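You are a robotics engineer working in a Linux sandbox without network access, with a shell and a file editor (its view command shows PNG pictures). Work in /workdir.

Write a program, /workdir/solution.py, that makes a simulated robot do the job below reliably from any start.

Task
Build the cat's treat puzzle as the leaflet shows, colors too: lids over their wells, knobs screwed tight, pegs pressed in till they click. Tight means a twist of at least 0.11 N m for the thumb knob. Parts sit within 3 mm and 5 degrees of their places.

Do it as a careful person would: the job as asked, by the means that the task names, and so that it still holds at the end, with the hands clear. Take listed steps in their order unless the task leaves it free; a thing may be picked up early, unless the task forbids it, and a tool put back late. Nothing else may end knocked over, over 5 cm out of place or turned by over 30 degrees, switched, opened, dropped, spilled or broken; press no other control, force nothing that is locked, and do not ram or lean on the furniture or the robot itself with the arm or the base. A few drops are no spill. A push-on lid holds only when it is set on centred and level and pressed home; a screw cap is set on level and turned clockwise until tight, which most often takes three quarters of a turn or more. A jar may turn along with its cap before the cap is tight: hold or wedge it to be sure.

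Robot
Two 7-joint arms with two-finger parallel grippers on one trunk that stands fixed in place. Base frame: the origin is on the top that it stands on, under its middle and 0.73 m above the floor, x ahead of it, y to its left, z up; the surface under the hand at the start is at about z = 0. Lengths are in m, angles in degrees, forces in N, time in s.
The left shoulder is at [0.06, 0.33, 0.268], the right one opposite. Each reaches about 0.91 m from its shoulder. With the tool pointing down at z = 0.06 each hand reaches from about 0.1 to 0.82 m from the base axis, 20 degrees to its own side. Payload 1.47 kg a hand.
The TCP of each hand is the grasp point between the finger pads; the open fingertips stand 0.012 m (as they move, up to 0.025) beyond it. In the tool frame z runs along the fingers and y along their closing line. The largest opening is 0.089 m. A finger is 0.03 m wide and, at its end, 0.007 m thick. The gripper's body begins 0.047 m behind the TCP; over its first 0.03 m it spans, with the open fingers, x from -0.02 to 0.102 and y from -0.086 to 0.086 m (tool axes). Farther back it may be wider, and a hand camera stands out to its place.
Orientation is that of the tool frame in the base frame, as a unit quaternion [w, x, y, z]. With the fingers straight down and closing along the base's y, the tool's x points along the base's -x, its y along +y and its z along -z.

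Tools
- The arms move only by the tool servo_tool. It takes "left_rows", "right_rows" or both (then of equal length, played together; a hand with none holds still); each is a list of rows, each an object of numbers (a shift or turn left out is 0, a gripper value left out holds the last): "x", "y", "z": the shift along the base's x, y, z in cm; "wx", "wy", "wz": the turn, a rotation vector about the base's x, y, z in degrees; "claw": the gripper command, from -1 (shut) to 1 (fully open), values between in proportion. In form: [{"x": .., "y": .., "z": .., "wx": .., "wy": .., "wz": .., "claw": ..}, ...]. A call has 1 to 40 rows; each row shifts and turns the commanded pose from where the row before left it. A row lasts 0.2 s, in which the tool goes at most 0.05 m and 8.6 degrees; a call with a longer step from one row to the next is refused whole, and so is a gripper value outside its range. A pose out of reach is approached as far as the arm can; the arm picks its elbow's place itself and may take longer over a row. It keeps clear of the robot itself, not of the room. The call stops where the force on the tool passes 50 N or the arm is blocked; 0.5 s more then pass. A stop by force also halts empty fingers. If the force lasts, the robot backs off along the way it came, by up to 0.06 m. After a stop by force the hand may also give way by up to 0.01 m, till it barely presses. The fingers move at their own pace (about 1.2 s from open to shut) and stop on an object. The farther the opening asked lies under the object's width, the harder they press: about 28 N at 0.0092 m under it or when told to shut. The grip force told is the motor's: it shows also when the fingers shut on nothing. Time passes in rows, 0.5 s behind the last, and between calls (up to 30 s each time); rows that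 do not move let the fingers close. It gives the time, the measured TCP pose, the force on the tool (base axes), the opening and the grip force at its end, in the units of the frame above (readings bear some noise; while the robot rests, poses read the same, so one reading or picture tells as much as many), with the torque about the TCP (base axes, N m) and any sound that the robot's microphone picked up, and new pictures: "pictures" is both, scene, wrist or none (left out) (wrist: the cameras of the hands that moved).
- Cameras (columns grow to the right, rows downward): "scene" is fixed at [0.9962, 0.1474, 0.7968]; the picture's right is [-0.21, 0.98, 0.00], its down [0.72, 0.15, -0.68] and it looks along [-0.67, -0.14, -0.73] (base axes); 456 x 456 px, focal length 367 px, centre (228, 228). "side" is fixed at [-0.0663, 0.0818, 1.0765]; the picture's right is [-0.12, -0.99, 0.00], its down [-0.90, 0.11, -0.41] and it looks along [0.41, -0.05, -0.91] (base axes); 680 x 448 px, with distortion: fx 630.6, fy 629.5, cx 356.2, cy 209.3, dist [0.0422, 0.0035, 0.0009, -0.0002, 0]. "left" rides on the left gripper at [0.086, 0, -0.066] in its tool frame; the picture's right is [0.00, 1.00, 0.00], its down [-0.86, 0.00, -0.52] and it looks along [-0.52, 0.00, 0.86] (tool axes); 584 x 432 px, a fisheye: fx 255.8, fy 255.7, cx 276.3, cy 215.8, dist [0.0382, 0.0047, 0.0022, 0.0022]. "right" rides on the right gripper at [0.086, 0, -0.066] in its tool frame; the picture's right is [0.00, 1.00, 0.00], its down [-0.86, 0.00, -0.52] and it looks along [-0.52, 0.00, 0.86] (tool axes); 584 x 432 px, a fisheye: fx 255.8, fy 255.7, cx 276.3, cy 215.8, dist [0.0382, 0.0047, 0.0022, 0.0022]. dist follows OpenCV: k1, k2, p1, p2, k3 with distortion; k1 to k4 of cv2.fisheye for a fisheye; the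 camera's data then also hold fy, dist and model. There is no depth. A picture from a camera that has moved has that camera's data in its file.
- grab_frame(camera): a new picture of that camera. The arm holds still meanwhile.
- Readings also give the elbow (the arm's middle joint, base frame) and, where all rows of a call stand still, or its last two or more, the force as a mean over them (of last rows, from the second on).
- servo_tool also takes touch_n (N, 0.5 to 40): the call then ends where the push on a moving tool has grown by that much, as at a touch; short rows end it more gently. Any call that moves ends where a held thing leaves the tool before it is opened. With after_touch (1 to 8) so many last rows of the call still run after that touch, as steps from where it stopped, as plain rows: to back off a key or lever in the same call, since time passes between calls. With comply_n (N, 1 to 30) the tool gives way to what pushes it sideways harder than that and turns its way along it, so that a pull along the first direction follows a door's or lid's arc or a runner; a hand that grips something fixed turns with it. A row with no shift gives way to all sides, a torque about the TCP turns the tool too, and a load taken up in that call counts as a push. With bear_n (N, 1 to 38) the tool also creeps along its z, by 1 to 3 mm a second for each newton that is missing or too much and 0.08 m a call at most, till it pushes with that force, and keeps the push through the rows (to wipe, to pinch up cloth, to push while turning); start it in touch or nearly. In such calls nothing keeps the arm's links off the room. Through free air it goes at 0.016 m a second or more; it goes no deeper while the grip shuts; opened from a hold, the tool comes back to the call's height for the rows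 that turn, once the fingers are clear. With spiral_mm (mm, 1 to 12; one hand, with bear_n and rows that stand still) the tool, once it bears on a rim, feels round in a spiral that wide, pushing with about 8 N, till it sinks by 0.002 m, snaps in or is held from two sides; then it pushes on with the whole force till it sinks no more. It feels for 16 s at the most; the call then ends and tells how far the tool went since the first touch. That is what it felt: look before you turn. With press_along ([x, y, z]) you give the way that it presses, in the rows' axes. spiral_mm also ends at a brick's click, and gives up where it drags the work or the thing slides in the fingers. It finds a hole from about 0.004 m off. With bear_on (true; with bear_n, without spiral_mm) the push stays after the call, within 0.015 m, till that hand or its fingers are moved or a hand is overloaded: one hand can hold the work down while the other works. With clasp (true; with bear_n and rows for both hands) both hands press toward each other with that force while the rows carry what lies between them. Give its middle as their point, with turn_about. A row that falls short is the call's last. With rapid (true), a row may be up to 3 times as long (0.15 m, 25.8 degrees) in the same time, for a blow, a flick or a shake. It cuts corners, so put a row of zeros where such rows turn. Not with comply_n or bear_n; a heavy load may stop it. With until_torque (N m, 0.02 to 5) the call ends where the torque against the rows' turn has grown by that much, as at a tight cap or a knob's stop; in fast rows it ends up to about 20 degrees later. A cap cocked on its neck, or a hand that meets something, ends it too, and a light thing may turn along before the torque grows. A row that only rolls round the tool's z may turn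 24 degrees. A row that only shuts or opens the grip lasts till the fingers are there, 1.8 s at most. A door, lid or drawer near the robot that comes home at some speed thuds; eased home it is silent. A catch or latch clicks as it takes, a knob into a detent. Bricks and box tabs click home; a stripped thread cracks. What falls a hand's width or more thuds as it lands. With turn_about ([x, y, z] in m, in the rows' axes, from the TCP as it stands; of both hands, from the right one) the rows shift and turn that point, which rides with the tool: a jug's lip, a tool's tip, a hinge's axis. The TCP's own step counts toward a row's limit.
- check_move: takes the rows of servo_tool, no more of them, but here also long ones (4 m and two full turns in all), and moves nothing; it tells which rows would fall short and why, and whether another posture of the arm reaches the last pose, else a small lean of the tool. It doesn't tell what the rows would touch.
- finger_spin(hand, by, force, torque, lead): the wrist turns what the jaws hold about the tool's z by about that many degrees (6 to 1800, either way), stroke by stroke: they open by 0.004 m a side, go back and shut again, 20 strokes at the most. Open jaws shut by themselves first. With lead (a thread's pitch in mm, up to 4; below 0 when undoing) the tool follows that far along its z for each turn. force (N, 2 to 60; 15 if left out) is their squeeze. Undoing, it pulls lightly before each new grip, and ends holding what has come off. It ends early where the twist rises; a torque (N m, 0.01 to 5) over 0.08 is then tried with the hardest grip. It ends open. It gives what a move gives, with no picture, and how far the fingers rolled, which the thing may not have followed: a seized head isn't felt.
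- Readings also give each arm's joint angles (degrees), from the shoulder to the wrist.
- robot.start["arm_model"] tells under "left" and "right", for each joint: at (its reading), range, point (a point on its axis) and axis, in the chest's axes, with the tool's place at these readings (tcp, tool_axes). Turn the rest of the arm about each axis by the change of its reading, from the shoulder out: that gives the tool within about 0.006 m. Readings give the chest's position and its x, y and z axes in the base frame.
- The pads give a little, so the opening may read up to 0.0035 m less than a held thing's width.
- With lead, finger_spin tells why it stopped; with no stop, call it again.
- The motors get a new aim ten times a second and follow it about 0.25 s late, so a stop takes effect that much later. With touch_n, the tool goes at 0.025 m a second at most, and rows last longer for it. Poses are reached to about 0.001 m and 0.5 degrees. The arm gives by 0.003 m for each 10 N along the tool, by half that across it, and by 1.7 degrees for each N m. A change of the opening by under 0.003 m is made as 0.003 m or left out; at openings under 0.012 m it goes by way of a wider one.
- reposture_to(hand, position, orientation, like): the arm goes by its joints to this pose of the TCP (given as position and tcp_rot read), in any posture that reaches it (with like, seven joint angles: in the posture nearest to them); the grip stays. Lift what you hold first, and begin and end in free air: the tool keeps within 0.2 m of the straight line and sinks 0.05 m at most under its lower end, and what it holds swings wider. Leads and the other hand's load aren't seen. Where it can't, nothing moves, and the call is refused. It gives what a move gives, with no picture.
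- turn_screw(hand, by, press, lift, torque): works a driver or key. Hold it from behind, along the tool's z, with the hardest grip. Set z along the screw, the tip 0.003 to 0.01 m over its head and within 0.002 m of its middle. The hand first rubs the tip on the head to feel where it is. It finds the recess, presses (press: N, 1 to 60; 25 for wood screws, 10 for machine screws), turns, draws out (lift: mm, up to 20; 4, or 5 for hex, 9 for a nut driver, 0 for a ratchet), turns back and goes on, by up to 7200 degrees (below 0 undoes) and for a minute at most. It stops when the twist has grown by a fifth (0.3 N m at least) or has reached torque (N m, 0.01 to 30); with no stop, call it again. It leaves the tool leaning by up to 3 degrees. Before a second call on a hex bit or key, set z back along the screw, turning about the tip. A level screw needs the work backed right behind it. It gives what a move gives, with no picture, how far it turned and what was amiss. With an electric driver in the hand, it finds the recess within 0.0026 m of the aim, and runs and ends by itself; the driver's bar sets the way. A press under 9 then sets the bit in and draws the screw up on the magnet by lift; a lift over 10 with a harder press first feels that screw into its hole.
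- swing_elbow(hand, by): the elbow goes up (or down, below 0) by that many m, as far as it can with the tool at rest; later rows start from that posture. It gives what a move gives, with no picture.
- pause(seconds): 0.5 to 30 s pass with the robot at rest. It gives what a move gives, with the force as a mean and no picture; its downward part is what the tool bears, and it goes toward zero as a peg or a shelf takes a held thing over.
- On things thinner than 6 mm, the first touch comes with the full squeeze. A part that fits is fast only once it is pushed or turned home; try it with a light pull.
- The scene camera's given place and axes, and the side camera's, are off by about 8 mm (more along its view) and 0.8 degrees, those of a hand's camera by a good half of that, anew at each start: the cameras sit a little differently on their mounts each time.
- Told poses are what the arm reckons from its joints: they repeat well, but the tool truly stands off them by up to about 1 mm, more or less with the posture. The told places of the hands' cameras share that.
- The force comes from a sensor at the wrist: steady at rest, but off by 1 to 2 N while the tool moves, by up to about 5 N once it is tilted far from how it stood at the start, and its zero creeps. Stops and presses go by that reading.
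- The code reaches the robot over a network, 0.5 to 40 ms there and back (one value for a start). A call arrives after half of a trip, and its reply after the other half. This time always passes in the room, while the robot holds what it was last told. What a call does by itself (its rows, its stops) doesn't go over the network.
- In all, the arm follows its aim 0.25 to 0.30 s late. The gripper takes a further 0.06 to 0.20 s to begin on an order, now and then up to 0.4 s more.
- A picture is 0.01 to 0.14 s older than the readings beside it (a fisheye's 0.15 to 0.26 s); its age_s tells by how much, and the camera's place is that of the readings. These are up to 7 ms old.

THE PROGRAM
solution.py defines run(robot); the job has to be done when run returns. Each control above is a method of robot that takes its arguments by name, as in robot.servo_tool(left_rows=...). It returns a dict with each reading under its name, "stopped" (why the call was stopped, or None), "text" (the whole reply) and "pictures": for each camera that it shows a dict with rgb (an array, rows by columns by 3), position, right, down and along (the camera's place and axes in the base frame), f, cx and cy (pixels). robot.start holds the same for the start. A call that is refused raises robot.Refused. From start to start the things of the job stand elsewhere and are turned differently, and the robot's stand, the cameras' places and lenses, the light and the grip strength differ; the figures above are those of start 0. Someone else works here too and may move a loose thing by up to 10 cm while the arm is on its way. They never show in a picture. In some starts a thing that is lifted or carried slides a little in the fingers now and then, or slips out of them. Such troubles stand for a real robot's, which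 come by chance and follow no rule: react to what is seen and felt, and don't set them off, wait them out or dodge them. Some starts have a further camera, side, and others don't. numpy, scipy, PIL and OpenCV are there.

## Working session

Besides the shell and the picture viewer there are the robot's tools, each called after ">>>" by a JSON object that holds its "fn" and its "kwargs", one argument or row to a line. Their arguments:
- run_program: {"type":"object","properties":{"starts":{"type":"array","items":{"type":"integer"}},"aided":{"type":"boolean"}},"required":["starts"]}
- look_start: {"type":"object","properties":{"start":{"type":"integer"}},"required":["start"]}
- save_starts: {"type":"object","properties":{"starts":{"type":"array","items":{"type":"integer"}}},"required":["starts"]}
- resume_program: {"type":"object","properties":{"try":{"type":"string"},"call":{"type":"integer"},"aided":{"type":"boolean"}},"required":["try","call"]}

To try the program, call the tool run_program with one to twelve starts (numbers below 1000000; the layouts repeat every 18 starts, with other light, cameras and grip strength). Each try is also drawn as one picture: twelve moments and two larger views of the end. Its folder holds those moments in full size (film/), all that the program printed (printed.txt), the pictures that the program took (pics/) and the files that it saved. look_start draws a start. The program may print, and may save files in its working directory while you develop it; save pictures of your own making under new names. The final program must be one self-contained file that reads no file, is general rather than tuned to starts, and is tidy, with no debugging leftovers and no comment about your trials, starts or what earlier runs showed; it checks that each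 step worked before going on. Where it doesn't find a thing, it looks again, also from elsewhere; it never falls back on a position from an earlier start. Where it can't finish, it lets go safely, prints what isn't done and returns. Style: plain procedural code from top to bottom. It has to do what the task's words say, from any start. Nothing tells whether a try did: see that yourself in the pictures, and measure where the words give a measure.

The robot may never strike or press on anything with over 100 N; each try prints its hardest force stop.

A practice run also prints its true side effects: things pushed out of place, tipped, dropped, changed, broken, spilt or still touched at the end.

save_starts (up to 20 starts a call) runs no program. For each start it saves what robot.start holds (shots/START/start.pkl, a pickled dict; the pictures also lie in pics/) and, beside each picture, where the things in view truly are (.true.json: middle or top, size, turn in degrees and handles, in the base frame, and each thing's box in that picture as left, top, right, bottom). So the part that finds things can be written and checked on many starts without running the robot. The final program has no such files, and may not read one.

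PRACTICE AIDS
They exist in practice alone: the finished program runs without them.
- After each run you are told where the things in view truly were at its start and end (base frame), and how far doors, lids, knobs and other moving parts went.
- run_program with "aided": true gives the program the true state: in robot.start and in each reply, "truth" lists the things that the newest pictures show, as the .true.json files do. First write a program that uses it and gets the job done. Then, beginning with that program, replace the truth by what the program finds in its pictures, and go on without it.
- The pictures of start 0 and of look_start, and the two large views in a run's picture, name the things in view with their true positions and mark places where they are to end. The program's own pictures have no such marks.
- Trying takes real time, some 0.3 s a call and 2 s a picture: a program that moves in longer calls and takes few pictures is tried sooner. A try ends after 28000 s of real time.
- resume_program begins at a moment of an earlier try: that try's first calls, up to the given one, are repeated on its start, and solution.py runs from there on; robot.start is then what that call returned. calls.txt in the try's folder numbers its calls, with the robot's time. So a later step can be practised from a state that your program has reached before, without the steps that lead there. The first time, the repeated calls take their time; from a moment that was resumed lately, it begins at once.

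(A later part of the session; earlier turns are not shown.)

```bash
cd /workdir/w; cat src/50_leaflet.py src/60_grasp.py
```

```text
# ---------------------------------------------------------------- the leaflet

def plan_colours(view, leaflet):
    """Red and blue against green at each cup well and peg hole of the leaflet's plan, or None."""
    cell = 0.0005
    heights, sideways = np.meshgrid(np.arange(-0.02, 0.15, cell), np.arange(-0.22, 0.02, cell), indexing="ij")
    pixels = pixels_of(view, placed(leaflet, np.stack([0 * heights, sideways, heights], -1)))
    flat = np.log(cv2.GaussianBlur(sampled(view["rgb"], pixels), (0, 0), 1.5) + 5)
    half = np.round(BASE[0] * PLAN_SCALE / cell).astype(int)
    pattern = np.pad(np.ones(2 * half, np.float32), 8)
    matches = cv2.matchTemplate(np.abs(flat[..., 0] - flat[..., 2]).clip(0, 0.6), pattern, cv2.TM_CCOEFF_NORMED)
    if matches.max() < 0.6:
        return None
    middle = np.array(np.unravel_index(matches.argmax(), matches.shape)) + half + 8
    spots = np.round(middle + np.array(CUP_WELLS + PEG_HOLES) * PLAN_SCALE / cell).astype(int)
    shades = flat[spots[:, 0], spots[:, 1]]
    return shades[:, [0, 2]] - shades[:, [1]]


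def read_leaflet(hand):
    """The colour for each cup well and the kind for each peg hole, or None."""
    leaflet = chained(state["board"], (LEAFLET_FOOT, turn(0, LEAFLET_LEAN, 0)))
    poses = [pose for distance in (0.20, 0.24, 0.28)
             for pose in viewpoints(hand, placed(leaflet, PLAN_MIDDLE), distance, pitches=(0, 15))
             if pose[1] @ CAMERA_AXIS @ leaflet[1][:, 0] > 0.6]
    for pose in poses[:6]:
        colours = plan_colours(shoot(hand), leaflet) if travel(hand, pose) else None
        if colours is not None:
            cups, pegs = colours[:3], colours[3:, 0]
            order = np.argsort(pegs)
            blue, red, yellow = np.argmin(cups[:, 0]), np.argmax(cups[:, 0]), np.argmin(cups[:, 1])
            if len({blue, red, yellow}) == 3 and pegs[order[2]] - pegs[order[1]] > 0.2:
                return ([{blue: "blue", red: "red", yellow: "yellow"}[k] for k in range(3)],
                        ["tall peg" if k in order[:2] else "short peg" for k in range(4)])
    return None


def steps_for(cup_colours, peg_kinds):
    """The leaflet's steps: which part, its seat on the base, and how far over the seat it begins to engage
    and stops sliding freely."""
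    def step(kind, xy, z, engage, stop=0.0, colour=None):
        return {"kind": kind, "colour": colour or KINDS[kind]["colours"][0], "engage": engage, "stop": stop,
                "seat": (np.array([*xy, z]), turn(0, 0, 90))}

    drum_height = FORK_FLOOR - WELL_DEPTH + AXLE_RADIUS - AXLE_HEIGHT
    return ([step("lid", xy, 0, STUD_HEIGHT) for xy in LID_WELLS]
            + [step("knob", xy, KNOB_SEAT, STUD_HEIGHT - KNOB_SEAT, THREAD_START - KNOB_SEAT) for xy in STUDS]
            + [step("cup", xy, -WELL_DEPTH, WELL_DEPTH, colour=colour) for xy, colour in zip(CUP_WELLS, cup_colours)]
            + [step(kind, xy, -TENON, TENON, CLICK_TRAVEL) for kind in ("short peg", "tall peg")
               for xy, wanted in zip(PEG_HOLES, peg_kinds) if wanted == kind]
            + [step("post", xy, -WELL_DEPTH, WELL_DEPTH) for xy in SOCKETS]
            + [step("drum", np.mean(SOCKETS, axis=0), drum_height, FORK_DEPTH + COLLAR_RADIUS - AXLE_RADIUS)])


# ---------------------------------------------------------------- choosing a grasp
# A grasp is the tool's pose in the part's frame. It serves to "build" the part in, to "pass" it to
# the other hand, or only to "move" it to where a better one is possible.

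def grasp_at(rotation, tip, width, use, cost):
    return {"pose": (tip - rotation[:, 2] * fingertip(width), rotation), "width": width, "use": use, "cost": cost}


def grasps_from_above(shape):
    for yaws, tip, width, cost in shape["holds"]:
        for yaw in yaws:
            for higher in (0.0, 0.002, 0.004):
                yield grasp_at(pointing(yaw), tip + higher * UP, width, "build", cost + 100 * higher)
            for pitch, aside in ((20, 0), (-20, 0), (35, 0), (-35, 0), (0, 0.011), (0, -0.011)):
                rotation = pointing(yaw, pitch)
                higher = 0.015 * abs(np.sin(np.radians(pitch)))
                yield grasp_at(rotation, tip + higher * UP + aside * rotation[:, 0], width, "move",
                               cost + 1.5 + abs(pitch) / 100)


def grasps_when_lying(shape, down):
    """Grasps across the part and from end to end; down is the vertical in the part's frame."""
    length, width = shape["height"], shape["width"]
    is_round = shape["solids"][0][2]
    yaw = heading(down) if is_round else 90 * np.round(heading(down) / 90)
    for roll, end in itertools.product((0, 15, -15, 30, -30) if is_round else (0,), (1, -1)):
        inward = turn(0, 0, yaw + roll)[:, 0]
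        across = np.array([-end * UP, np.cross(inward, -end * UP), inward]).T
        lengthwise = np.array([np.cross(end * UP, inward), end * UP, inward]).T
        for reach in (0.007, 0.005, 0.003):
            cost = abs(roll) / 60 + 80 * (0.007 - reach)
            for k, waist in enumerate(shape["waists"]):
                yield grasp_at(across, waist * UP + reach * inward, width, "pass", cost + 0.1 * k + 0.1 * (end < 0))
            for share, pitch in itertools.product((0.15, 0.4, 0.65, 0.9), (0, 20, -20)):
                tip = share * length * UP + (reach - 0.005 * bool(pitch)) * inward
                yield grasp_at(across @ turn(0, pitch, 0), tip, width, "move", cost + 1.5 + abs(share - 0.5))
            for aside in (0, 0.006, -0.006, 0.011, -0.011) if length < 0.07 else ():
                tip = length / 2 * UP + reach * inward + aside * lengthwise[:, 0]
                yield grasp_at(lengthwise, tip, length, "move", cost + 1.5 + 20 * abs(aside))


def grasps_of(part):
    shape, down = KINDS[part["kind"]], -part["pose"][1][2]
    return sorted(grasps_from_above(shape) if down[2] < -0.7 else grasps_when_lying(shape, down),
                  key=lambda grasp: grasp["cost"])


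def room_to_grasp(tool, width, gap, floors, bodies):
    """The least room that the hand has on its way in and while its fingers shut."""
    opened = placed(tool, hand_points(min(width + 2 * gap, FULL_OPENING)))
    shut = placed(tool, hand_points(width))
    room = min(clearance(shut, floors, 0.01) + FLOOR_CREDIT, clearance(shut, bodies, 0.01))
    for back in (0.0, 0.02, 0.04, STAND_OFF):
        if room > 0:
            points = opened - back * tool[1][:, 2]
            room = min(room, clearance(points, floors, 0.01) + FLOOR_CREDIT, clearance(points, bodies, 0.01))
    return room


def best_grasp(hand, part, step, near_to=None):
    """The best grasp that is clear and in reach, with its opening and its whole cost, or None."""
    floors, bodies = ground(), surroundings(hand, part)[3:]
    own = solids_of(part)
    best = None
    for grasp in grasps_of(part):
        if best is not None and grasp["cost"] > best["cost"]:
            break
        tool = chained(part["pose"], grasp["pose"])
        if tool[1][2, 2] > -0.7 or near_to is not None and np.trace(tool[1].T @ near_to[1]) < 2.7:
            continue
        for gap in (0.006, 0.003):
            opening = min(grasp["width"] + 2 * gap, FULL_OPENING)
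            room = room_to_grasp(tool, grasp["width"], gap, floors, bodies)
            if clearance(placed(tool, hand_points(opening)), own, 0.002) < 0.002:
                continue
            cost = grasp["cost"] + 200 * max(0.0, 0.006 - room) + 80 * (0.006 - gap)
            if room < LEAST_ROOM or best is not None and cost > best["cost"]:
                continue
            posture = min(posture_room(hand, tool), posture_room(hand, backed(tool, STAND_OFF)))
            cost += effort(hand, tool) / 600 + 0.03 * max(0.0, 15 - posture)
            if posture < 4 or best is not None and cost > best["cost"]:
                continue
            if grasp["use"] == "build" and len(KINDS[part["kind"]]["turns"]) < 3:
                if not seatings(hand, dict(part, grip=inverse(grasp["pose"])), step, opening):
                    continue
            best = dict(grasp, opening=opening, cost=cost, room=room)
    return best


def seatings(hand, part, step, opening):
    """The turns of the part in its seat at which the hand is clear and in reach, the best first."""
    bodies = surroundings(hand, part)[3:]
    options = []
    for yaw in KINDS[part["kind"]]["turns"]:
        seat = chained(step["seat"], (np.zeros(3), turn(0, 0, yaw)))
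        tool = chained(chained(state["base"], seat), inverse(part["grip"]))
        room = clearance(placed(tool, hand_points(min(opening, FULL_OPENING))), bodies, 0.012)
        posture = posture_room(hand, tool)
        if room > 0.003 and posture > 6:
            options.append((effort(hand, tool) / 300 + 100 * (0.012 - room) + 0.02 * max(0.0, 30 - posture), seat))
    return [seat for _, seat in sorted(options, key=lambda option: option[0])]


# ---------------------------------------------------------------- picking up and putting down

def follow(hand):
    """Keeps the held part's pose up with its hand's."""
    part = state["held"][hand]
    part["pose"] = chained(tool_pose(hand), part["grip"])
    return part


def holding(hand):
    """Whether the hand still holds its part. One that has slipped out counts as missing, last seen there."""
    if hand in state["held"] and opening_of(hand) < follow(hand)["width"] - 0.006:
        part = state["held"].pop(hand)
        state["last seen"] = middle_of(part)
        forget(part)
    return hand in state["held"]


def let_go(hand, gap=0.004):
    """Opens the fingers and draws the hand back."""
    part = follow(hand)
    del state["held"][hand]
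    set_opening(hand, part["width"] + 2 * gap)
    move(hand, backed(tool_pose(hand), STAND_OFF), step=0.015)


def close_on(hand, part, grasp):
    """Goes in along the fingers, by touch, and shuts them; tells whether the part is between them."""
    tool = chained(part["pose"], grasp["pose"])
    away = (tool[0] - tool_pose(hand)[0]) @ tool[1][:, 2]
    settle(hand, backed(tool, away))
    if move(hand, tool, step=0.005, touch_n=TOUCH):
        move(hand, backed(tool_pose(hand), 0.001))
    if near(hand, tool, 0.0045, 3):
        set_opening(hand, 0)
        if -0.005 < opening_of(hand) - grasp["width"] < 0.004:
            part.update(grip=chained(inverse(tool_pose(hand)), part["pose"]), width=grasp["width"])
            part["grip"][0][1] = inverse(grasp["pose"])[0][1]
            state["held"][hand] = part
            return True
        set_opening(hand, grasp["opening"])
    move(hand, backed(tool_pose(hand), STAND_OFF), step=0.015)
    return False


def confirmed(part, views):
    """Measures the part anew; if it is not there, it is doubted and looked for in the last picture."""
    fit = best_fit(part, views)
    middle = middle_of(fit)
    level = resting(part["kind"], levelled(fit), np.r_[middle[:2], floor_under(middle)])
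    level = fitted(dict(part, pose=level), views, slack=LEVEL_SLACK)
    if level["score"] > fit["score"] - (0.06 if len(leans_at(middle)) == 1 else 0.01):
        fit = level
    there = min(fit["scores"]) > 0.7 * LEAST_SCORE and fit["score"] > LEAST_SCORE
    if there:
        part["pose"] = fit["pose"]
    notice(views[-1], but=part)
    part["doubted"] = not there
    if not there:
        state["last seen"] = middle_of(part)
        take_stock(views[-1:], fallen=True)
    return there


def pick(hand, part, step, grasp):
    """Measures the part from two sides and takes it; gives the grasp that holds it, or None."""
    tool = backed(chained(part["pose"], grasp["pose"]), STAND_OFF)
    first = look_at(hand, middle_of(part), 0.15 + KINDS[part["kind"]]["height"] / 2, ignored=[part], apart_from=tool)
    if first is None or not confirmed(part, [first]):
        return None
    grasp = best_grasp(hand, part, step)
    if grasp is None:
        return None
    tool = backed(chained(part["pose"], grasp["pose"]), STAND_OFF)
    if not travel(hand, tool, grasp["opening"]) or not confirmed(part, [first, shoot(hand)]):
        return None
    grasp = best_grasp(hand, part, step, near_to=tool)
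    if grasp is None:
        return None
    if abs(grasp["opening"] - opening_of(hand)) > 0.002:
        set_opening(hand, grasp["opening"])
    if not close_on(hand, part, grasp):
        return None
    on_base = floor_under(middle_of(part)) > state["base"][0][2] - 0.005
    if move(hand, shifted(tool_pose(hand), 0.025 * UP), step=0.008, **({"touch_n": TOUCH} if on_base else {})):
        if holding(hand):
            let_go(hand)
    return grasp if holding(hand) else None


def free_places(hand):
    """Poses of the hand at which its part rests on a free stretch of the mat, well within reach, the best first."""
    part = follow(hand)
    shape, rotation = KINDS[part["kind"]], levelled(part)
    points, bodies = hand_points(min(part["width"] + 0.008, FULL_OPENING)), surroundings(hand)[2:]
    places = []
    for x, y in itertools.product(np.arange(-0.10, 0.05, 0.02), np.arange(-0.34, 0.35, 0.02)):
        spot = placed(state["board"], (x, y, 0))
        if all(np.linalg.norm((spot - shoulder)[:2]) > SHOULDER_ROOM for shoulder in state["shoulder"].values()):
            for yaw in (0, 45, -45, 90, -90):
                pose = resting(part["kind"], turn(0, 0, yaw) @ rotation, spot)
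                free = clearance(placed(pose, shape["outline"]), bodies, 0.05)
                if free > 0.015:
                    places.append((np.linalg.norm(spot - middle_of(part)) + abs(yaw) / 900 - 10 * free,
                                   chained(pose, inverse(part["grip"]))))
    for _, tool in sorted(places, key=lambda place: place[0]):
        if clearance(placed(tool, points), bodies, 0.01) >= 0.01 and posture_room(hand, tool) > 10:
            yield tool


def put_down(hand):
    """Sets the held part on a free stretch of the mat, by touch."""
    for tool in itertools.islice(free_places(hand), 3):
        arrived = travel(hand, shifted(tool, 0.015 * UP))
        if not holding(hand):
            return
        if arrived:
            break
    move(hand, shifted(tool_pose(hand), -0.2 * UP), step=0.004, touch_n=TOUCH)
    if holding(hand):
        let_go(hand)


# ---------------------------------------------------------------- from hand to hand

def measure_grip(hand, view):
    """Measures how the part sits between the fingers, slid or not; tells whether the picture shows it there."""
    part, tool = follow(hand), view["hands"][hand][0]
    yaw_slack = 10 if part["kind"] in ("lid", "drum") else 0.3

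    def fit_for(slide, swing, swing_slack):
        pivot = np.array([0, 0, fingertip(part["width"]) - 0.008])
        slip = (pivot + slide * UP - turn(0, swing, 0) @ pivot, turn(0, swing, 0))
        guess = dict(part, pose=chained(tool, chained(slip, part["grip"])), twins=[part])
        return fitted_across(guess, view, tool[1], (0.003, 0.001, 0.3, swing_slack, yaw_slack))

    steady = fit_for(0, 0, 0.3)
    slips = [fit_for(slide, swing, 10) for slide in (0, 0.005, 0.010) for swing in (0, 15, -15, 35, -35)]
    best = max([steady] + slips, key=lambda fit: fit["score"] + 0.12 * (fit is steady))
    if best["score"] < LEAST_SCORE:
        return best["score"] > 0.6 * LEAST_SCORE
    pose, moved = best["pose"], middle_of(best) - middle_of(part)
    if np.linalg.norm(turn_between(part["pose"][1], pose[1])) < 5 or best is steady:
        sight = middle_of(best) - view["pose"][0]
        slide = moved - sight * (moved @ tool[1][:, 0]) / (sight @ tool[1][:, 0])
        pose = shifted(pose, slide - moved if slide[2] < -0.002 else -moved / 2)
    part.update(pose=pose, grip=chained(inverse(tool), pose))
    return True


def taking_grasp(part):
    """The grasp from above, with the camera on the side away from the hand that holds the part."""
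    yaws, tip, width, _ = KINDS[part["kind"]]["holds"][0]
    away = part["grip"][1][2]
    yaw = heading(-away) if len(yaws) > 4 else min(yaws, key=lambda yaw: -pointing(yaw)[:, 0] @ away)
    return dict(grasp_at(pointing(yaw), np.array(tip), width, "build", 0), opening=width + 0.014)


def meetings(giver, grasp):
    """Poses of the giving hand at which both hands meet in a V, low over the mat, the best first."""
    taker, part = OTHER[giver], follow(giver)
    holds = {giver: inverse(part["grip"]), taker: grasp["pose"]}
    first, second = (holds[hand][1][:, 2] for hand in (giver, taker))
    up, over = -unit(first + second), unit(first - second)
    bodies = ground() + obstacles()
    for z, y, x, (yaw, lean) in itertools.product(np.arange(0.07, 0.21, 0.02), (0.28, 0.32, 0.24), (0.02, -0.02),
                                                  ((-15, 10), (-25, 0), (0, 20))):
        toward = turn(0, 0, yaw * SIDE[taker]) @ state["board"][1][:, 1] * SIDE[taker]
        hinge = np.cross(toward, UP)
        rotation = turn(lean * hinge) @ np.array([hinge, toward, UP]).T @ np.array([np.cross(over, up), over, up])
        pose = (placed(state["board"], (x, SIDE[giver] * y, z)) - rotation @ KINDS[part["kind"]]["middle"], rotation)
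        tools = [(hand, backed(chained(pose, holds[hand]), back)) for hand in HANDS for back in (0, STAND_OFF)]
        if (all(clearance(placed(tool, hand_points(grasp["opening"])), bodies, 0.015) >= 0.015 for _, tool in tools)
                and all(posture_room(hand, tool) > 12 for hand, tool in tools)):
            yield chained(pose, holds[giver])


def hand_over(giver):
    """Passes the held part to the other hand, head first; tells whether that one has it."""
    taker, part = OTHER[giver], state["held"][giver]
    grasp = taking_grasp(part)
    for tool in itertools.islice(meetings(giver, grasp), 3):
        arrived = travel(giver, tool)
        if not holding(giver):
            return False
        if not (arrived and measure_grip(giver, shoot(giver))):
            continue
        grasp = taking_grasp(part)
        if travel(taker, backed(chained(part["pose"], grasp["pose"]), STAND_OFF), grasp["opening"]):
            fit = fitted_across(part, shoot(taker), tool_pose(taker)[1])
            if holding(giver) and fit["score"] > LEAST_SCORE:
                grip = part["grip"]
                part["pose"] = fit["pose"]
                if close_on(taker, part, grasp):
                    del state["held"][giver]
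                    set_opening(giver, part["width"] + 0.016)
                    move(giver, backed(tool_pose(giver), STAND_OFF), step=0.015)
                    park(giver)
                    return holding(taker)
                part["grip"] = grip
        park(taker)
        if not holding(giver):
            return False
    return False
```

```bash
cd /workdir/w; cat src/70_build.py dev_log.py ev.sh lg.sh lib.py; cat t20.py t33.py; ls runs 2>/dev/null; ls ../runs; free -m; nproc
```

```text
# ---------------------------------------------------------------- building in

def set_base(pose):
    state["base"] = pose
    for part in state["parts"]:
        if "seat" in part:
            part["pose"] = chained(pose, part["seat"])


def measure_base(views):
    """Measures the base anew where enough of it shows; tells whether it is where it should be."""
    rims, usable = rims_of(BASE), [open_pixels(view, parts=state["parts"]) for view in views]
    stiffness = np.array([300, 300, 2e3, 3e3, 3e3, 60])
    pose, edges = fit_rims(views, state["base"], rims, usable, (6, 4, 3, 2), stiffness)
    shown = sum((sampled(mask, pixels_of(view, placed(pose, rims[0]))) > 0.99).sum()
                for view, mask in zip(views, usable))
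    matched = sum(len(found[0]) for found in edges)
    agreed = matched >= max(LEAST_EDGES, 0.3 * shown) and np.linalg.norm(pose[0] - state["base"][0]) < 0.006
    if agreed:
        set_base(pose)
    return agreed or shown < 3 * LEAST_EDGES


def find_base_again(hand):
    """Looks for the base from high up, after it has been moved."""
    position, yaw = state["base"][0], heading(state["base"][1][:, 0])
    view = look_at(hand, position, 0.3, pitches=(-20,))
    if view is not None:
        before = state["base"]
        set_base(match_plate(view, BASE, position, 0.12, yaw + np.arange(-30, 31, 2), [position[2]])[0])
        if not measure_base([view]):
            set_base(before)


def seat_pose(hand, seat):
    """The tool's pose that puts the held part in the seat."""
    return chained(chained(state["base"], seat), inverse(state["held"][hand]["grip"]))


def line_up(hand, step):
    """Brings the part just over its seat, by the camera; gives the seat with the part's turn in it, or None."""
    part, tried = follow(hand), []
    for _ in range(5):
        seats = [seat for seat in seatings(hand, part, step, part["width"] + 0.008)
                 if all(np.trace(seat[1].T @ other[1]) < 2.5 for other in tried)]
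        if not seats:
            return None
        over = (step["engage"] + HOVER) * UP
        seat = next((seat for seat in seats if near(hand, shifted(seat_pose(hand, seat), over), 0.03, 6)), seats[0])
        hover = shifted(seat_pose(hand, seat), over)
        if near(hand, hover, 0.015, 6):
            settle(hand, hover)
        arrived = near(hand, hover) or travel(hand, hover)
        if not holding(hand):
            return None
        view = shoot(hand)
        if not (arrived and measure_grip(hand, view)):
            tried.append(seat)
        elif not measure_base([view]):
            find_base_again(hand)
        elif near(hand, shifted(seat_pose(hand, seat), over), 0.004, 4):
            settle(hand, shifted(seat_pose(hand, seat), (step["engage"] + 0.003) * UP))
            return seat
        if not holding(hand):
            return None
    return None


def height_over(hand, goal):
    return tool_pose(hand)[0][2] - goal[0][2]


def lower_in(hand, seat, step):
    """Lowers the part by touch, feeling round for the way in where it meets a rim; tells whether it is in."""
    goal, halfway = seat_pose(hand, seat), (step["stop"] + step["engage"]) / 2
    move(hand, shifted(tool_pose(hand), -(height_over(hand, goal) + 0.004) * UP), step=0.003, touch_n=TOUCH)
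    if holding(hand) and height_over(hand, goal) > step["stop"] + 0.0015:
        push(hand, SEATING_FORCE)
    if holding(hand) and halfway < height_over(hand, goal) < step["engage"] + 0.01:
        play(hand, [{}] * 5, bear_n=SEATING_FORCE, press_along=[0, 0, -1], spiral_mm=4)
    return holding(hand) and height_over(hand, goal) < halfway + 0.001


def screw_tight(hand):
    """Turns the held knob till it is tight; tells whether it ran down its whole thread before that."""
    thread, rolled = 360 * (THREAD_START - KNOB_SEAT) / KNOB_LEAD, 0.0
    while rolled < 2 * thread:
        reply = command("finger_spin", hand=hand, by=900, lead=1000 * KNOB_LEAD, torque=KNOB_TORQUE)
        rolled += max(reply["fingers rolled"], 100)
        if reply["stopped"]:
            return "torque" in reply["stopped"] and rolled > 0.7 * thread
    return False


def press_home(hand, part):
    """Presses on the head of a peg in its hole with the shut fingertips; tells whether it has clicked."""
    rotation = pointing(heading(-tool_pose(hand)[1][:, 0]))
    for _ in range(3):
        if "snap" in state["heard"]:
            break
        home = (placed(part["pose"], (0, 0, KINDS[part["kind"]]["height"])) + fingertip(0) * UP, rotation)
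        set_opening(hand, 0)
        settle(hand, shifted(home, (TENON + 0.002) * UP))
        if move(hand, home, step=0.003, touch_n=TOUCH):
            push(hand, CLICK_FORCE)
        move(hand, shifted(home, 0.04 * UP), step=0.01)
        set_opening(hand, part["width"] + 0.03)
        measure_base([shoot(hand)])
    return "snap" in state["heard"]


def sits_right(hand, part):
    """Looks at the part from two sides; tells whether it is in its seat. If not, its pose is as seen."""
    views = [shoot(hand)]
    for _ in range(2):
        view = look_at(hand, middle_of(part), 0.15 + KINDS[part["kind"]]["height"] / 2, ignored=[part],
                       apart_from=tool_pose(hand))
        views += [] if view is None else [view]
        measure_base(views)
        level, free = fitted(part, views, slack=LEVEL_SLACK), best_fit(part, views)
        yaw = turn_between(part["pose"][1], level["pose"][1])[2] * (len(KINDS[part["kind"]]["turns"]) < 3)
        if level["score"] > max(0.8 * LEAST_SCORE, free["score"] - 0.12) and apart(level, part) < 0.003 and abs(yaw) < 4:
            return True
    part.update(pose=free["pose"], doubted=free["score"] < LEAST_SCORE)
    return False


def set_in(hand, step):
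    """Builds the held part in; tells whether it is in its seat, and fast where it should be."""
    part = state["held"][hand]
    for _ in range(3):
        seat = line_up(hand, step)
        if seat is None:
            return False
        state["heard"] = ""
        if lower_in(hand, seat, step):
            break
        if not holding(hand):
            return False
        move(hand, shifted(tool_pose(hand), HOVER * UP), step=0.005)
    else:
        return False
    fast = screw_tight(hand) if part["kind"] == "knob" else "peg" not in part["kind"]
    let_go(hand)
    part.update(seat=seat, pose=chained(state["base"], seat))
    if "peg" in part["kind"] and press_home(hand, part) or sits_right(hand, part) and fast:
        return True
    del part["seat"]
    state["last seen"] = middle_of(part)
    return False


# ---------------------------------------------------------------- the job

def all_known():
    return all(missing(kind, colour) <= 0 for kind in KINDS for colour in KINDS[kind]["colours"])


def search():
    """Looks for missing parts, beginning where one was last seen, and keeps high till they are found."""
    for hand in HANDS:
        move(hand, shifted(tool_pose(hand), UP * max(0.0, 0.17 - tool_pose(hand)[0][2])), step=0.02)
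    state["surveyed"] = False
    spots = [placed(state["board"], (x, y, 0)) for x in (-0.11, 0.11) for y in np.arange(-0.4, 0.41, 0.2)]
    last = np.r_[state["last seen"][:2], floor_under(state["last seen"])]
    views = []
    for spot in [last, last] + sorted(spots, key=lambda spot: np.linalg.norm(spot - last)):
        hand = "left" if spot[1] > 0 else "right"
        park(OTHER[hand])
        view = look_at(hand, spot, 0.25, pitches=(-25, -10), apart_from=tool_pose(hand) if spot is last else None)
        if view is not None:
            views = views[-1:] + [view]
            take_stock(views, fallen=True)
        if all_known():
            break
    state["surveyed"] = True


def choice_for(part, step):
    """The part with the hand and the grasp for it, or None."""
    sideways = placed(inverse(state["board"]), middle_of(part))[1]
    for hand in sorted(HANDS, key=lambda hand: -SIDE[hand] * sideways):
        grasp = best_grasp(hand, part, step)
        if grasp is not None:
            return part, hand, grasp
    return None


def easiest(step):
    """The part to take for this step, with the hand and the grasp, or None. One on the base goes first."""
    parts = [part for part in loose_parts(step["kind"], step["colour"]) if not part.get("doubted")]
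    choices = [choice for choice in (choice_for(part, step) for part in parts) if choice is not None]
    return min(choices, key=lambda choice: choice[2]["cost"] - 1000 * floor_under(middle_of(choice[0])), default=None)


def build(step):
    """Finds, takes and sets in the part for one step; tells whether it is in."""
    for _ in range(ATTEMPTS):
        if not all_known():
            search()
        choice = easiest(step)
        if choice is None:
            return False
        part, hand, grasp = choice
        park(OTHER[hand])
        grasp = pick(hand, part, step, grasp)
        if grasp is None:
            continue
        if grasp["use"] == "pass" and hand_over(hand):
            hand = OTHER[hand]
            grasp["use"] = "build"
        if grasp["use"] == "build" and set_in(hand, step):
            return True
        if holding(hand):
            put_down(hand)
    return False


def run(robot):
    begin(robot)
    if not (find_base([as_view(hand, robot.start["pictures"][hand]) for hand in HANDS]) and survey()):
        print("Nothing is done: the puzzle base was not found.")
        return
    plan = read_leaflet("right")
    for step in steps_for(*plan):
        if not build(step):
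            print("Not done:", step["kind"])
    for hand in HANDS:
        park(hand)

# ---- development logging
import pickle,time,traceback
np.set_printoptions(precision=4,suppress=True,linewidth=200)
LOG=open('log.txt','w');DEPTH=[0];NCALL=[0];VIEWS=[];TRUTH=[None]
def L(*a):
    LOG.write(f"{NCALL[0]:4d} {state['reading']['time']:6.1f} "+'  '*DEPTH[0]+' '.join(str(x) for x in a)+'\n');LOG.flush()
def brief(x):
    if isinstance(x,dict):
        if 'rgb' in x: return f"view{x.get('n')}"
        if 'use' in x: return f"<{x['use']} w{x['width']} c{x['cost']:.2f} room{x.get('room',0)*1000:.1f} op{x.get('opening',0):.3f}>"
        if 'engage' in x: return f"<step {x['kind']} {x['colour']} {x['seat'][0]}>"
        if 'kind' in x: return f"<{x['colour']} {x['kind']} {middle_of(x)} tilt{tilt_of(x['pose'][1][:,2]):.1f} yaw{heading(x['pose'][1][:,0]):.1f}>"
    if isinstance(x,tuple) and len(x)==2 and getattr(x[1],'shape',0)==(3,3): return f"[{x[0]} tilt{180-tilt_of(x[1][:,2]):.1f} yaw{heading(-x[1][:,0]):.1f}]"
    if isinstance(x,(list,tuple)): return '('+','.join(brief(y) for y in x)+')'
    return str(x)
def logged(name,after=None):
    f=globals()[name]
    def g(*a,**k):
        t=time.process_time();L('>',name,brief(a));DEPTH[0]+=1
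        try: r=f(*a,**k)
        finally: DEPTH[0]-=1
        L('<',name,brief(r),f'cpu{time.process_time()-t:.1f}',after(*a) if after else '');return r
    globals()[name]=g
def brieflog(name,after):
    f=globals()[name]
    def g(*a,**k):
        r=f(*a,**k);s=after(r,*a,**k)
        if s: L(name,s)
        return r
    globals()[name]=g
_command=command
def command(name,**a):
    r=_command(name,**a);NCALL[0]+=1
    h=a.get('hand') or ('left' if 'left_rows' in a else 'right')
    extra=[l for l in r['text'].split('\n') if not l.startswith(('left_','right_','time','chest','truth','stops so far')) and 'joints allow' not in l]
    if 'truth' in r: TRUTH[0]=r['truth']
    o={k:v for k,v in a.items() if 'rows' not in k}
    if name not in('grab_frame','pause','check_move') and (o or r['stopped'] or len(extra)>0):
        L('*',name,h,o,tool_pose(h)[0],'F',reading(h,'contact_force'),'w',opening_of(h),' / '.join(extra)[:420].replace('the force on the tool changed by as much as was asked; the commanded pose now lies on the row\'s line, as far along as the tool got','TOUCH'))
    return r
_shoot=shoot
def shoot(hand):
    v=_shoot(hand);v['n']=len(VIEWS);VIEWS.append(0)
    d={k:x for k,x in v.items() if k!='rgb'};d['truth']=TRUTH[0];d['call']=NCALL[0];d['rgb']=cv2.imencode('.png',v['rgb'])[1]
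    pickle.dump((d,{k:x for k,x in state.items() if k not in('robot','reading')}),open(f"view{v['n']}.pkl",'wb'));L('shoot',hand,v['n']);return v
def gripinfo(h,*a):
    p=state['held'].get(h)
    if p is None: return ''
    return f"grip {p['grip'][0]*1000} axis {p['grip'][1][:,2]} x {p['grip'][1][:,0]}"
for n in('build','pick','hand_over','put_down','set_in','line_up','lower_in','search','read_leaflet','survey','screw_tight','press_home','sits_right','find_base_again'): logged(n)
logged('close_on',gripinfo)
brieflog('measure_grip',lambda r,h,v:f"{r} {gripinfo(h)}")
brieflog('measure_base',lambda r,v:f"{r} {state['base'][0]} {turn_between(np.eye(3),state['base'][1]).round(2)}")
brieflog('best_grasp',lambda r,h,p,*a,**k:f"{h} {brief(p)} {brief(r)} "+(brief(chained(p['pose'],r['pose'])) if r else ''))
brieflog('confirmed',lambda r,p,v:f"{r} {brief(p)}")
brieflog('travel',lambda r,h,g,*a:(f"ODD {h} {reading(h,'joint angles')} {easy_joints(h,g)}" if effort(h,g)>45 else '') if r else f"SHORT {h} {brief(g)} {brief(tool_pose(h))} {reading(h,'joint angles')}")
brieflog('height_over',lambda r,h,g:f'{r*1000:.1f}')
logged('push')
_play=play
def play(h,rows,**o):
    r=_play(h,rows,**o)
    if sys._getframe(1).f_code.co_name=='push': L('p',tool_pose(h)[0],reading(h,'contact_force'))
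    return r
_fitted=fitted
def fitted(part,views,*a,**k):
    r=_fitted(part,views,*a,**k);c=sys._getframe(1).f_code.co_name
    if c in('fitted_across','sits_right','confirmed') or c=='<genexpr>' and sys._getframe(3).f_code.co_name in('confirmed','sits_right'):
        L('fit',c,np.round(r['scores'],2),'moved',((middle_of(r)-middle_of(part))*1000).round(1),turn_between(part['pose'][1],r['pose'][1]).round(1))
    return r
import sys
_fit_rims=fit_rims
def fit_rims(views,pose,rims,usable,*a):
    r=_fit_rims(views,pose,rims,usable,*a)
    L('rims',[len(e[0]) for e in r[1]],'of',[int((sampled(m,pixels_of(v,placed(r[0],rims[0])))>.99).sum()) for v,m in zip(views,usable)]);return r
_forget=forget
def forget(p): L('FORGET',brief(p));_forget(p)
_take_stock=take_stock
def take_stock(views,fallen=False):
    before=list(state['parts']);_take_stock(views,fallen)
    for p in state['parts']:
        if not any(p is q for q in before): L('FOUND',brief(p),round(p['score'],2))
        if p.get('doubted'): L('DOUBTED',brief(p))
_run=run
def run(robot):
    try: _run(robot)
    except Exception: L(traceback.format_exc());print(traceback.format_exc())
#!/bin/bash
# notable events
for r in "$@"; do echo "== $r"; grep -n -E "> build|> put_down|> search|FORGET|DOUBTED|SHORT|False|< pick None|< line_up None|find_base_again|spiral|heard: [^s]|left the tool|passed its limit|blocked|Traceback|Error" ../runs/$r/log.txt | sed -E "s/stops so far: [0-9]+, the hardest at [0-9]+ N( \/ )?//; s/ +/ /g; s/, 'press_along': \[0, 0, -1\]//; s/\* servo_tool//; s/cpu[0-9.]+//" | awk '/> build/{b=$0;next}{if(b)print substr(b,1,60);b="";print "   " substr($0,1,150)}'; done
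#!/bin/bash
# lg.sh run from to
sed -n "$2,$3p" ../runs/$1/log.txt | grep -v -E '\{\} .*w [0-9.]+ stops so far: [0-9]+, the hardest at [0-9]+ N$' | sed -E 's/stops so far: [0-9]+, the hardest at [0-9]+ N( \/ )?//; s/ +/ /g' | cut -c1-${4:-230}
import glob,os,pickle,json,time,types
_d=os.path.dirname(os.path.abspath(__file__))
exec(''.join(open(f).read() for f in sorted(glob.glob(_d+'/src/*.py'))))
from mont import mont
np.set_printoptions(precision=4,suppress=True,linewidth=200)
def fake(s):
    st=pickle.load(open(f'{_d}/../shots/{s}/start.pkl','rb'))
    state.update(robot=types.SimpleNamespace(start=st),reading=st,mount={h:np.zeros(6) for h in HANDS},chest=(np.array(st['chest position']),np.array(st['chest axes']).T))
    begin(state['robot'])
    return st
def truth(s):
    T={}
    for f in sorted(glob.glob(f'{_d}/../shots/{s}/pics/*.true.json')):
        for t in json.load(open(f))['things']: T[(t['name'],tuple(t['centre']))]=t
    return list(T.values())
def ortho(v,x0,x1,y0,y1,z,res,grid=None):
    X,Y=np.meshgrid(np.arange(x1,x0,-res),np.arange(y1,y0,-res),indexing='ij')
    uv=pixels_of(v,np.stack([X,Y,X*0+z],-1)).astype(np.float32)
    im=cv2.remap(v['rgb'],uv[...,0],uv[...,1],cv2.INTER_CUBIC)
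    if grid:
        n=int(round(grid/res));im[::n,::4]=(255,0,0);im[::4,::n]=(255,0,0)
    return im
def old(d):
    h=d[1];q=Rotation.from_matrix(d[3][1]).as_quat()
    state['reading']={h+'_position':d[3][0],h+'_tcp_rot':[q[3],*q[:3]],h+'_width':d[4]}
    return as_view(h,d[2])
def draw(im,v,P,col=(0,255,0),sc=1,off=(0,0),line=False):
    uv=(pixels_of(v,P)-off+0.5)*sc-0.5
    if line: cv2.polylines(im,[np.round(uv*16).astype(np.int32)],True,col,1,cv2.LINE_AA,4)
    else:
        for u in uv: cv2.circle(im,tuple(int(a) for a in np.round(u*16)),12,col,-1,cv2.LINE_AA,4)
def tri(obs):
    A=np.zeros((3,3));b=np.zeros(3)
    for v,uv in obs:
        d=rays_of(v,np.array(uv,float));M=np.eye(3)-np.outer(d,d);A+=M;b+=M@v['pose'][0]
    return np.linalg.solve(A,b)
def crop(v,P,half=55,sc=3):
    u=np.round(pixels_of(v,np.array(P))).astype(int);im=cv2.copyMakeBorder(v['rgb'],200,200,200,200,0)[u[1]+200-half:u[1]+200+half,u[0]+200-half:u[0]+200+half]
    return cv2.resize(im,None,fx=sc,fy=sc,interpolation=cv2.INTER_CUBIC),u-half
NAMES={'treat cup':'cup','swivel lid':'lid','forked post':'post','tipping drum':'drum','tall peg':'tall peg','short peg':'short peg','thumb knob':'knob'}
def true_pose(t):
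    k=NAMES[t['name']];c=np.array(t['centre'])
    if 'peg' in k: R=turn(0,0,t['yaw'])@turn(t['tilt'],0,0)
    else: R=turn(0,0,t['yaw']+180*(k=='lid'))
    off=np.array([0.0165 if k=='lid' else 0,0,KINDS[k]['height']/2])
    return c-R@off,R

def outline(im,v,part,sc=1,off=(0,0),col=(0,255,0)):
    K=KINDS[part['kind']];p=part['pose']
    for c,P in K['pieces']:
        W=placed(p,P);h=cv2.convexHull(pixels_of(v,W).astype(np.float32),returnPoints=False)[:,0];W=W[h]
        W=np.vstack([np.linspace(a,b,5,endpoint=False) for a,b in zip(W,np.roll(W,-1,0))]);draw(im,v,W,col,sc,off,True)
    for c,r in K['holes']: draw(im,v,placed(p,ring(r)+c),(255,0,255),sc,off,True)
def shown(v,part,half=65,sc=2):
    im,off=crop(v,middle_of(part),half,sc);outline(im,v,part,sc,off);return im
def versus(part,T):
    c=middle_of(part);t=min([t for t in T if NAMES.get(t['name'])==part['kind']],key=lambda t:np.linalg.norm(c-t['centre']))
    R=part['pose'][1]
    if 'peg' in part['kind']: dy=wrapped(heading(R[:,2])-t['yaw']-90,180);dt=abs(tilt_of(R[:,2])-90)-abs(t['tilt']-90)
    else: dy=0 if part['kind'] in('cup','knob') else wrapped(heading(R[:,0])-t['yaw']-180*(part['kind']=='lid'),360 if part['kind']=='lid' else 180);dt=tilt_of(R[:,2])-t['tilt']
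    return f"{part['kind']:9s} {part['colour']:6s} at {np.array(t['centre'])} err {((c-t['centre'])*1000).round(1)} yaw {dy:.1f} tilt {dt:.1f} score {part.get('score',0):.2f} cover {part.get('cover',0):.2f}"
def load_survey(s):
    fake(s);V,st=pickle.load(open(f'{_d}/../runs/008_start{s}/survey.pkl','rb'));state.update(st);return V

def loadview(run,n,start=None):
    import re
    d,st=pickle.load(open(f'{_d}/../runs/{run}/view{n}.pkl','rb'))
    if 'robot' not in state: fake(int(re.search(r'start(\d+)',run).group(1))%18 if start is None else start)
    state.update(st);d['rgb']=cv2.imdecode(d['rgb'],1);return d
def save(im,name='v.png'): cv2.imwrite(_d+'/'+name,im[...,::-1])
def asat(v):
    state['reading']=dict(state['reading'])
    for h in HANDS:
        q=Rotation.from_matrix(v['hands'][h][0][1]).as_quat()
        state['reading'].update({h+'_position':v['hands'][h][0][0],h+'_tcp_rot':[q[3],*q[:3]],h+'_width':v['hands'][h][1]})
from lib import *
import sys
run=sys.argv[1];ns=list(map(int,sys.argv[2].split(',')))
ims=[]
for n in ns:
    v=loadview(run,n);ims.append(v['rgb'][60:400,110:450])
mont(ims,4,'v.png',1.3,ns)
from lib import *
import sys
ims=[];lab=[]
for a in sys.argv[1:]:
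    run,ns=a.split(':')
    for n in map(int,ns.split(',')):
        v=loadview(run,n);asat(v);h=v['hand']
        if h not in state['held']: h=OTHER[h]
        p=follow(h);im=shown(v,p,70,2.5);im2,_=crop(v,middle_of(p),70,2.5);ims+=[im2,im];lab+=[n,'']
mont(ims,4,'v.png',1,lab)
002_start3
003_start0
004_start0
005_start0
006_start0
006_start12
006_start5
007_start0
008_start1
008_start12
008_start17
008_start2
008_start3
008_start4
008_start6
009_start0
010_start0
011_start0
011_start1
012_start0
013_start1
013_start10
013_start11
013_start12
013_start2
013_start3
013_start4
013_start5
013_start6
013_start7
013_start8
013_start9
               total        used        free      shared  buff/cache   available
Mem:            3984         294        3773          13          81        3690
Swap:              0           0           0
2
```

```bash
cd /workdir/w; ./ev.sh 013_start2 013_start4 013_start10; du -sh ../runs; df -h /workdir | tail -1
```

```text
== 013_start2
248: 151 388.4 > build (<step knob white [0.002 0.025 0.013]
   265: 163 413.5 > put_down (right)
500: 268 745.6 > build (<step short peg orange [ 0.072 -0.12
   516: 282 771.3 < close_on False  
   517: 282 771.3 < pick None  
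   524: 285 776.1 FORGET <orange short peg [ 0.3586 -0.2774 0.0191] tilt90.0 yaw-31.5>
   526: 285 776.1 confirmed False <orange short peg [ 0.3586 -0.2774 0.0191] tilt90.0 yaw-31.5>
   527: 285 776.1 < pick None  
   572: 310 827.7  left {} [ 0.408 -0.1503 0.1218] F [-0.1 -0.6 -0.5] w 0.0 stopped in row 6 (left hand): the held thing left the tool; the commanded pos
   573: 310 827.7 travel SHORT left [[ 0.4361 -0.0692 0.1013] tilt0.5 yaw-151.7] [[ 0.408 -0.1503 0.1218] tilt20.0 yaw-126.9] [ 46.9 24.9 2.4 105.2 25. 4
   574: 310 827.7 FORGET <orange short peg [ 0.4047 -0.1587 0.0932] tilt19.8 yaw146.2>
   575: 310 827.7 < line_up None  
   576: 310 827.7 < set_in False  
   577: 310 827.7 > search ()
766: 419 1011.7 > build (<step tall peg green [ 0.072 -0.04 
   858: 484 1123.2 < press_home False  
   871: 492 1133.1 < sits_right False  
   872: 492 1133.1 < set_in False  
   873: 492 1133.1 > search ()
   875: 497 1140.0 FORGET <green tall peg [0.4394 0.0063 0.0557] tilt4.5 yaw-151.4>
== 013_start4
   21: 33 51.7 travel SHORT right [[0.2993 0.1289 0.1743] tilt18.0 yaw-50.1] [[0.3264 0.1027 0.1827] tilt6.2 yaw-33.6] [175.2 -51.1 -92.1 103.9 -53.6 85.
   29: 40 64.7 travel SHORT right [[0.4043 0.1584 0.1769] tilt20.0 yaw-110.1] [[0.4038 0.155 0.2518] tilt19.4 yaw-112.0] [ 65.8 58.6 -38.4 26.6 25.1 117.
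119: 88 141.3 > build (<step lid teal [ 0.002 -0.015 0. ]>)
   135: 100 161.0  right {} [ 0.531 -0.3695 0.0566] F [-0.5 -0.7 -0.3] w 0.026 stopped in row 5 (right hand): the held thing left the tool; the commanded
   136: 100 161.0 FORGET <teal lid [ 0.5388 -0.3553 0.0382] tilt15.5 yaw47.7>
   137: 100 161.0 < pick None  
   138: 100 161.0 > search ()
198: 131 211.3 > build (<step knob white [0.002 0.122 0.013]
   216: 143 237.9 > put_down (right)
281: 176 438.0 > build (<step knob white [0.002 0.025 0.013]
   298: 188 463.2 > put_down (right)
430: 256 730.4 > build (<step cup yellow [-0.062 0.02 -0.014
   447: 268 756.2 > put_down (left)
666: 386 950.2 > build (<step short peg orange [ 0.04 -0.08 
   683: 399 975.7 > put_down (right)
864: 499 1149.5 > build (<step tall peg green [ 0.005 -0.12 
   883: 514 1184.8 > put_down (right)
   1029: 614 1333.0 < press_home False  
   1038: 619 1338.7 < set_in False  
   1044: 623 1353.2 DOUBTED <green tall peg [ 0.3697 -0.0701 0.0555] tilt0.0 yaw149.7>
   1045: 623 1353.2 confirmed False <green tall peg [ 0.3697 -0.0701 0.0555] tilt0.0 yaw149.7>
   1046: 623 1353.2 < pick None  
   1047: 623 1353.2 > search ()
   1049: 628 1359.8 DOUBTED <green tall peg [ 0.3697 -0.0701 0.0555] tilt0.0 yaw149.7>
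   1051: 631 1364.4 DOUBTED <green tall peg [ 0.3697 -0.0701 0.0555] tilt0.0 yaw149.7>
   1053: 634 1368.5 DOUBTED <green tall peg [ 0.3697 -0.0701 0.0555] tilt0.0 yaw149.7>
   1055: 637 1373.1 DOUBTED <green tall peg [ 0.3697 -0.0701 0.0555] tilt0.0 yaw149.7>
   1057: 641 1381.4 DOUBTED <green tall peg [ 0.3697 -0.0701 0.0555] tilt0.0 yaw149.7>
   1059: 644 1385.9 FORGET <green tall peg [ 0.3697 -0.0701 0.0555] tilt0.0 yaw149.7>
   1112: 669 1440.7  right {'bear_n': 10, 'spiral_mm': 4} [ 0.3666 -0.0714 0.1004] F [ 2. -4.1 8.3] w 0.0179 the right tool went since the first touch: [
   1128: 696 1478.1 < press_home False  
   1141: 704 1488.2 < sits_right False  
   1142: 704 1488.2 < set_in False  
   1148: 707 1493.4 FORGET <green tall peg [ 0.3715 -0.0674 0.0609] tilt0.3 yaw1.7>
   1150: 707 1493.4 confirmed False <green tall peg [ 0.3715 -0.0674 0.0609] tilt0.3 yaw1.7>
   1151: 707 1493.4 < pick None  
   1169: 718 1514.6 > put_down (right)
   1189: 733 1544.2  right {} [ 0.3707 -0.2618 0.0886] F [-1.5 -2.1 -1.3] w 0.0 stopped in row 21 (right hand): the held thing left the tool; the command
   1190: 733 1544.2 travel SHORT right [[ 0.3718 -0.2848 0.0867] tilt45.0 yaw64.6] [[ 0.3707 -0.2618 0.0886] tilt39.6 yaw98.7] [ -9. -10.8 0.3 159.5 58.9
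   1191: 733 1544.2 FORGET <green tall peg [ 0.372 -0.2457 0.0786] tilt51.9 yaw-174.2>
   1192: 733 1544.2 < hand_over False  
   1193: 733 1544.2 > search ()
1345: 812 1669.4 > build (<step post brown [ 0.068 0.032 -0.
   1408: 840 1712.2 < sits_right False  
   1409: 840 1712.2 < set_in False  
== 013_start10
190: 124 189.4 > build (<step knob white [0.002 0.122 0.013]
   210: 136 217.8 > put_down (right)
279: 169 421.9 > build (<step knob white [0.002 0.025 0.013]
   296: 181 446.2 > put_down (right)
366: 218 654.1 > build (<step cup red [-0.062 0.1 -0.014]>)
   383: 231 683.0 > put_down (left)
442: 260 739.0 > build (<step cup yellow [-0.062 0.02 -0.014
   459: 273 766.6 > put_down (left)
681: 388 955.5 > build (<step short peg orange [ 0.04 -0.08 
   786: 454 1060.7 < press_home False  
   799: 462 1070.5 < sits_right False  
   800: 462 1070.5 < set_in False  
   801: 462 1070.5 > search ()
   803: 468 1083.7 FORGET <orange short peg [ 0.3513 -0.0812 0.047 ] tilt0.8 yaw148.1>
991: 563 1242.6 > build (<step tall peg green [ 0.005 -0.12 
   1035: 590 1297.5  left {} [ 0.3225 -0.1578 0.1342] F [-0.5 0.3 -0.7] w 0.0 stopped in row 9 (left hand): the held thing left the tool; the commanded p
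   1036: 590 1297.5 travel SHORT left [[ 0.3183 -0.12 0.1188] tilt0.4 yaw-165.3] [[ 0.3225 -0.1578 0.1342] tilt10.3 yaw-149.4] [ 36.6 20.6 24.1 110. 1.6 
   1037: 590 1297.5 FORGET <green tall peg [ 0.319 -0.1633 0.0967] tilt10.0 yaw121.5>
   1038: 590 1297.5 < line_up None  
   1039: 590 1297.5 < set_in False  
   1040: 590 1297.5 > search ()
1.5G	../runs
/dev/vda        252G  3.2G   78G   4% /
```

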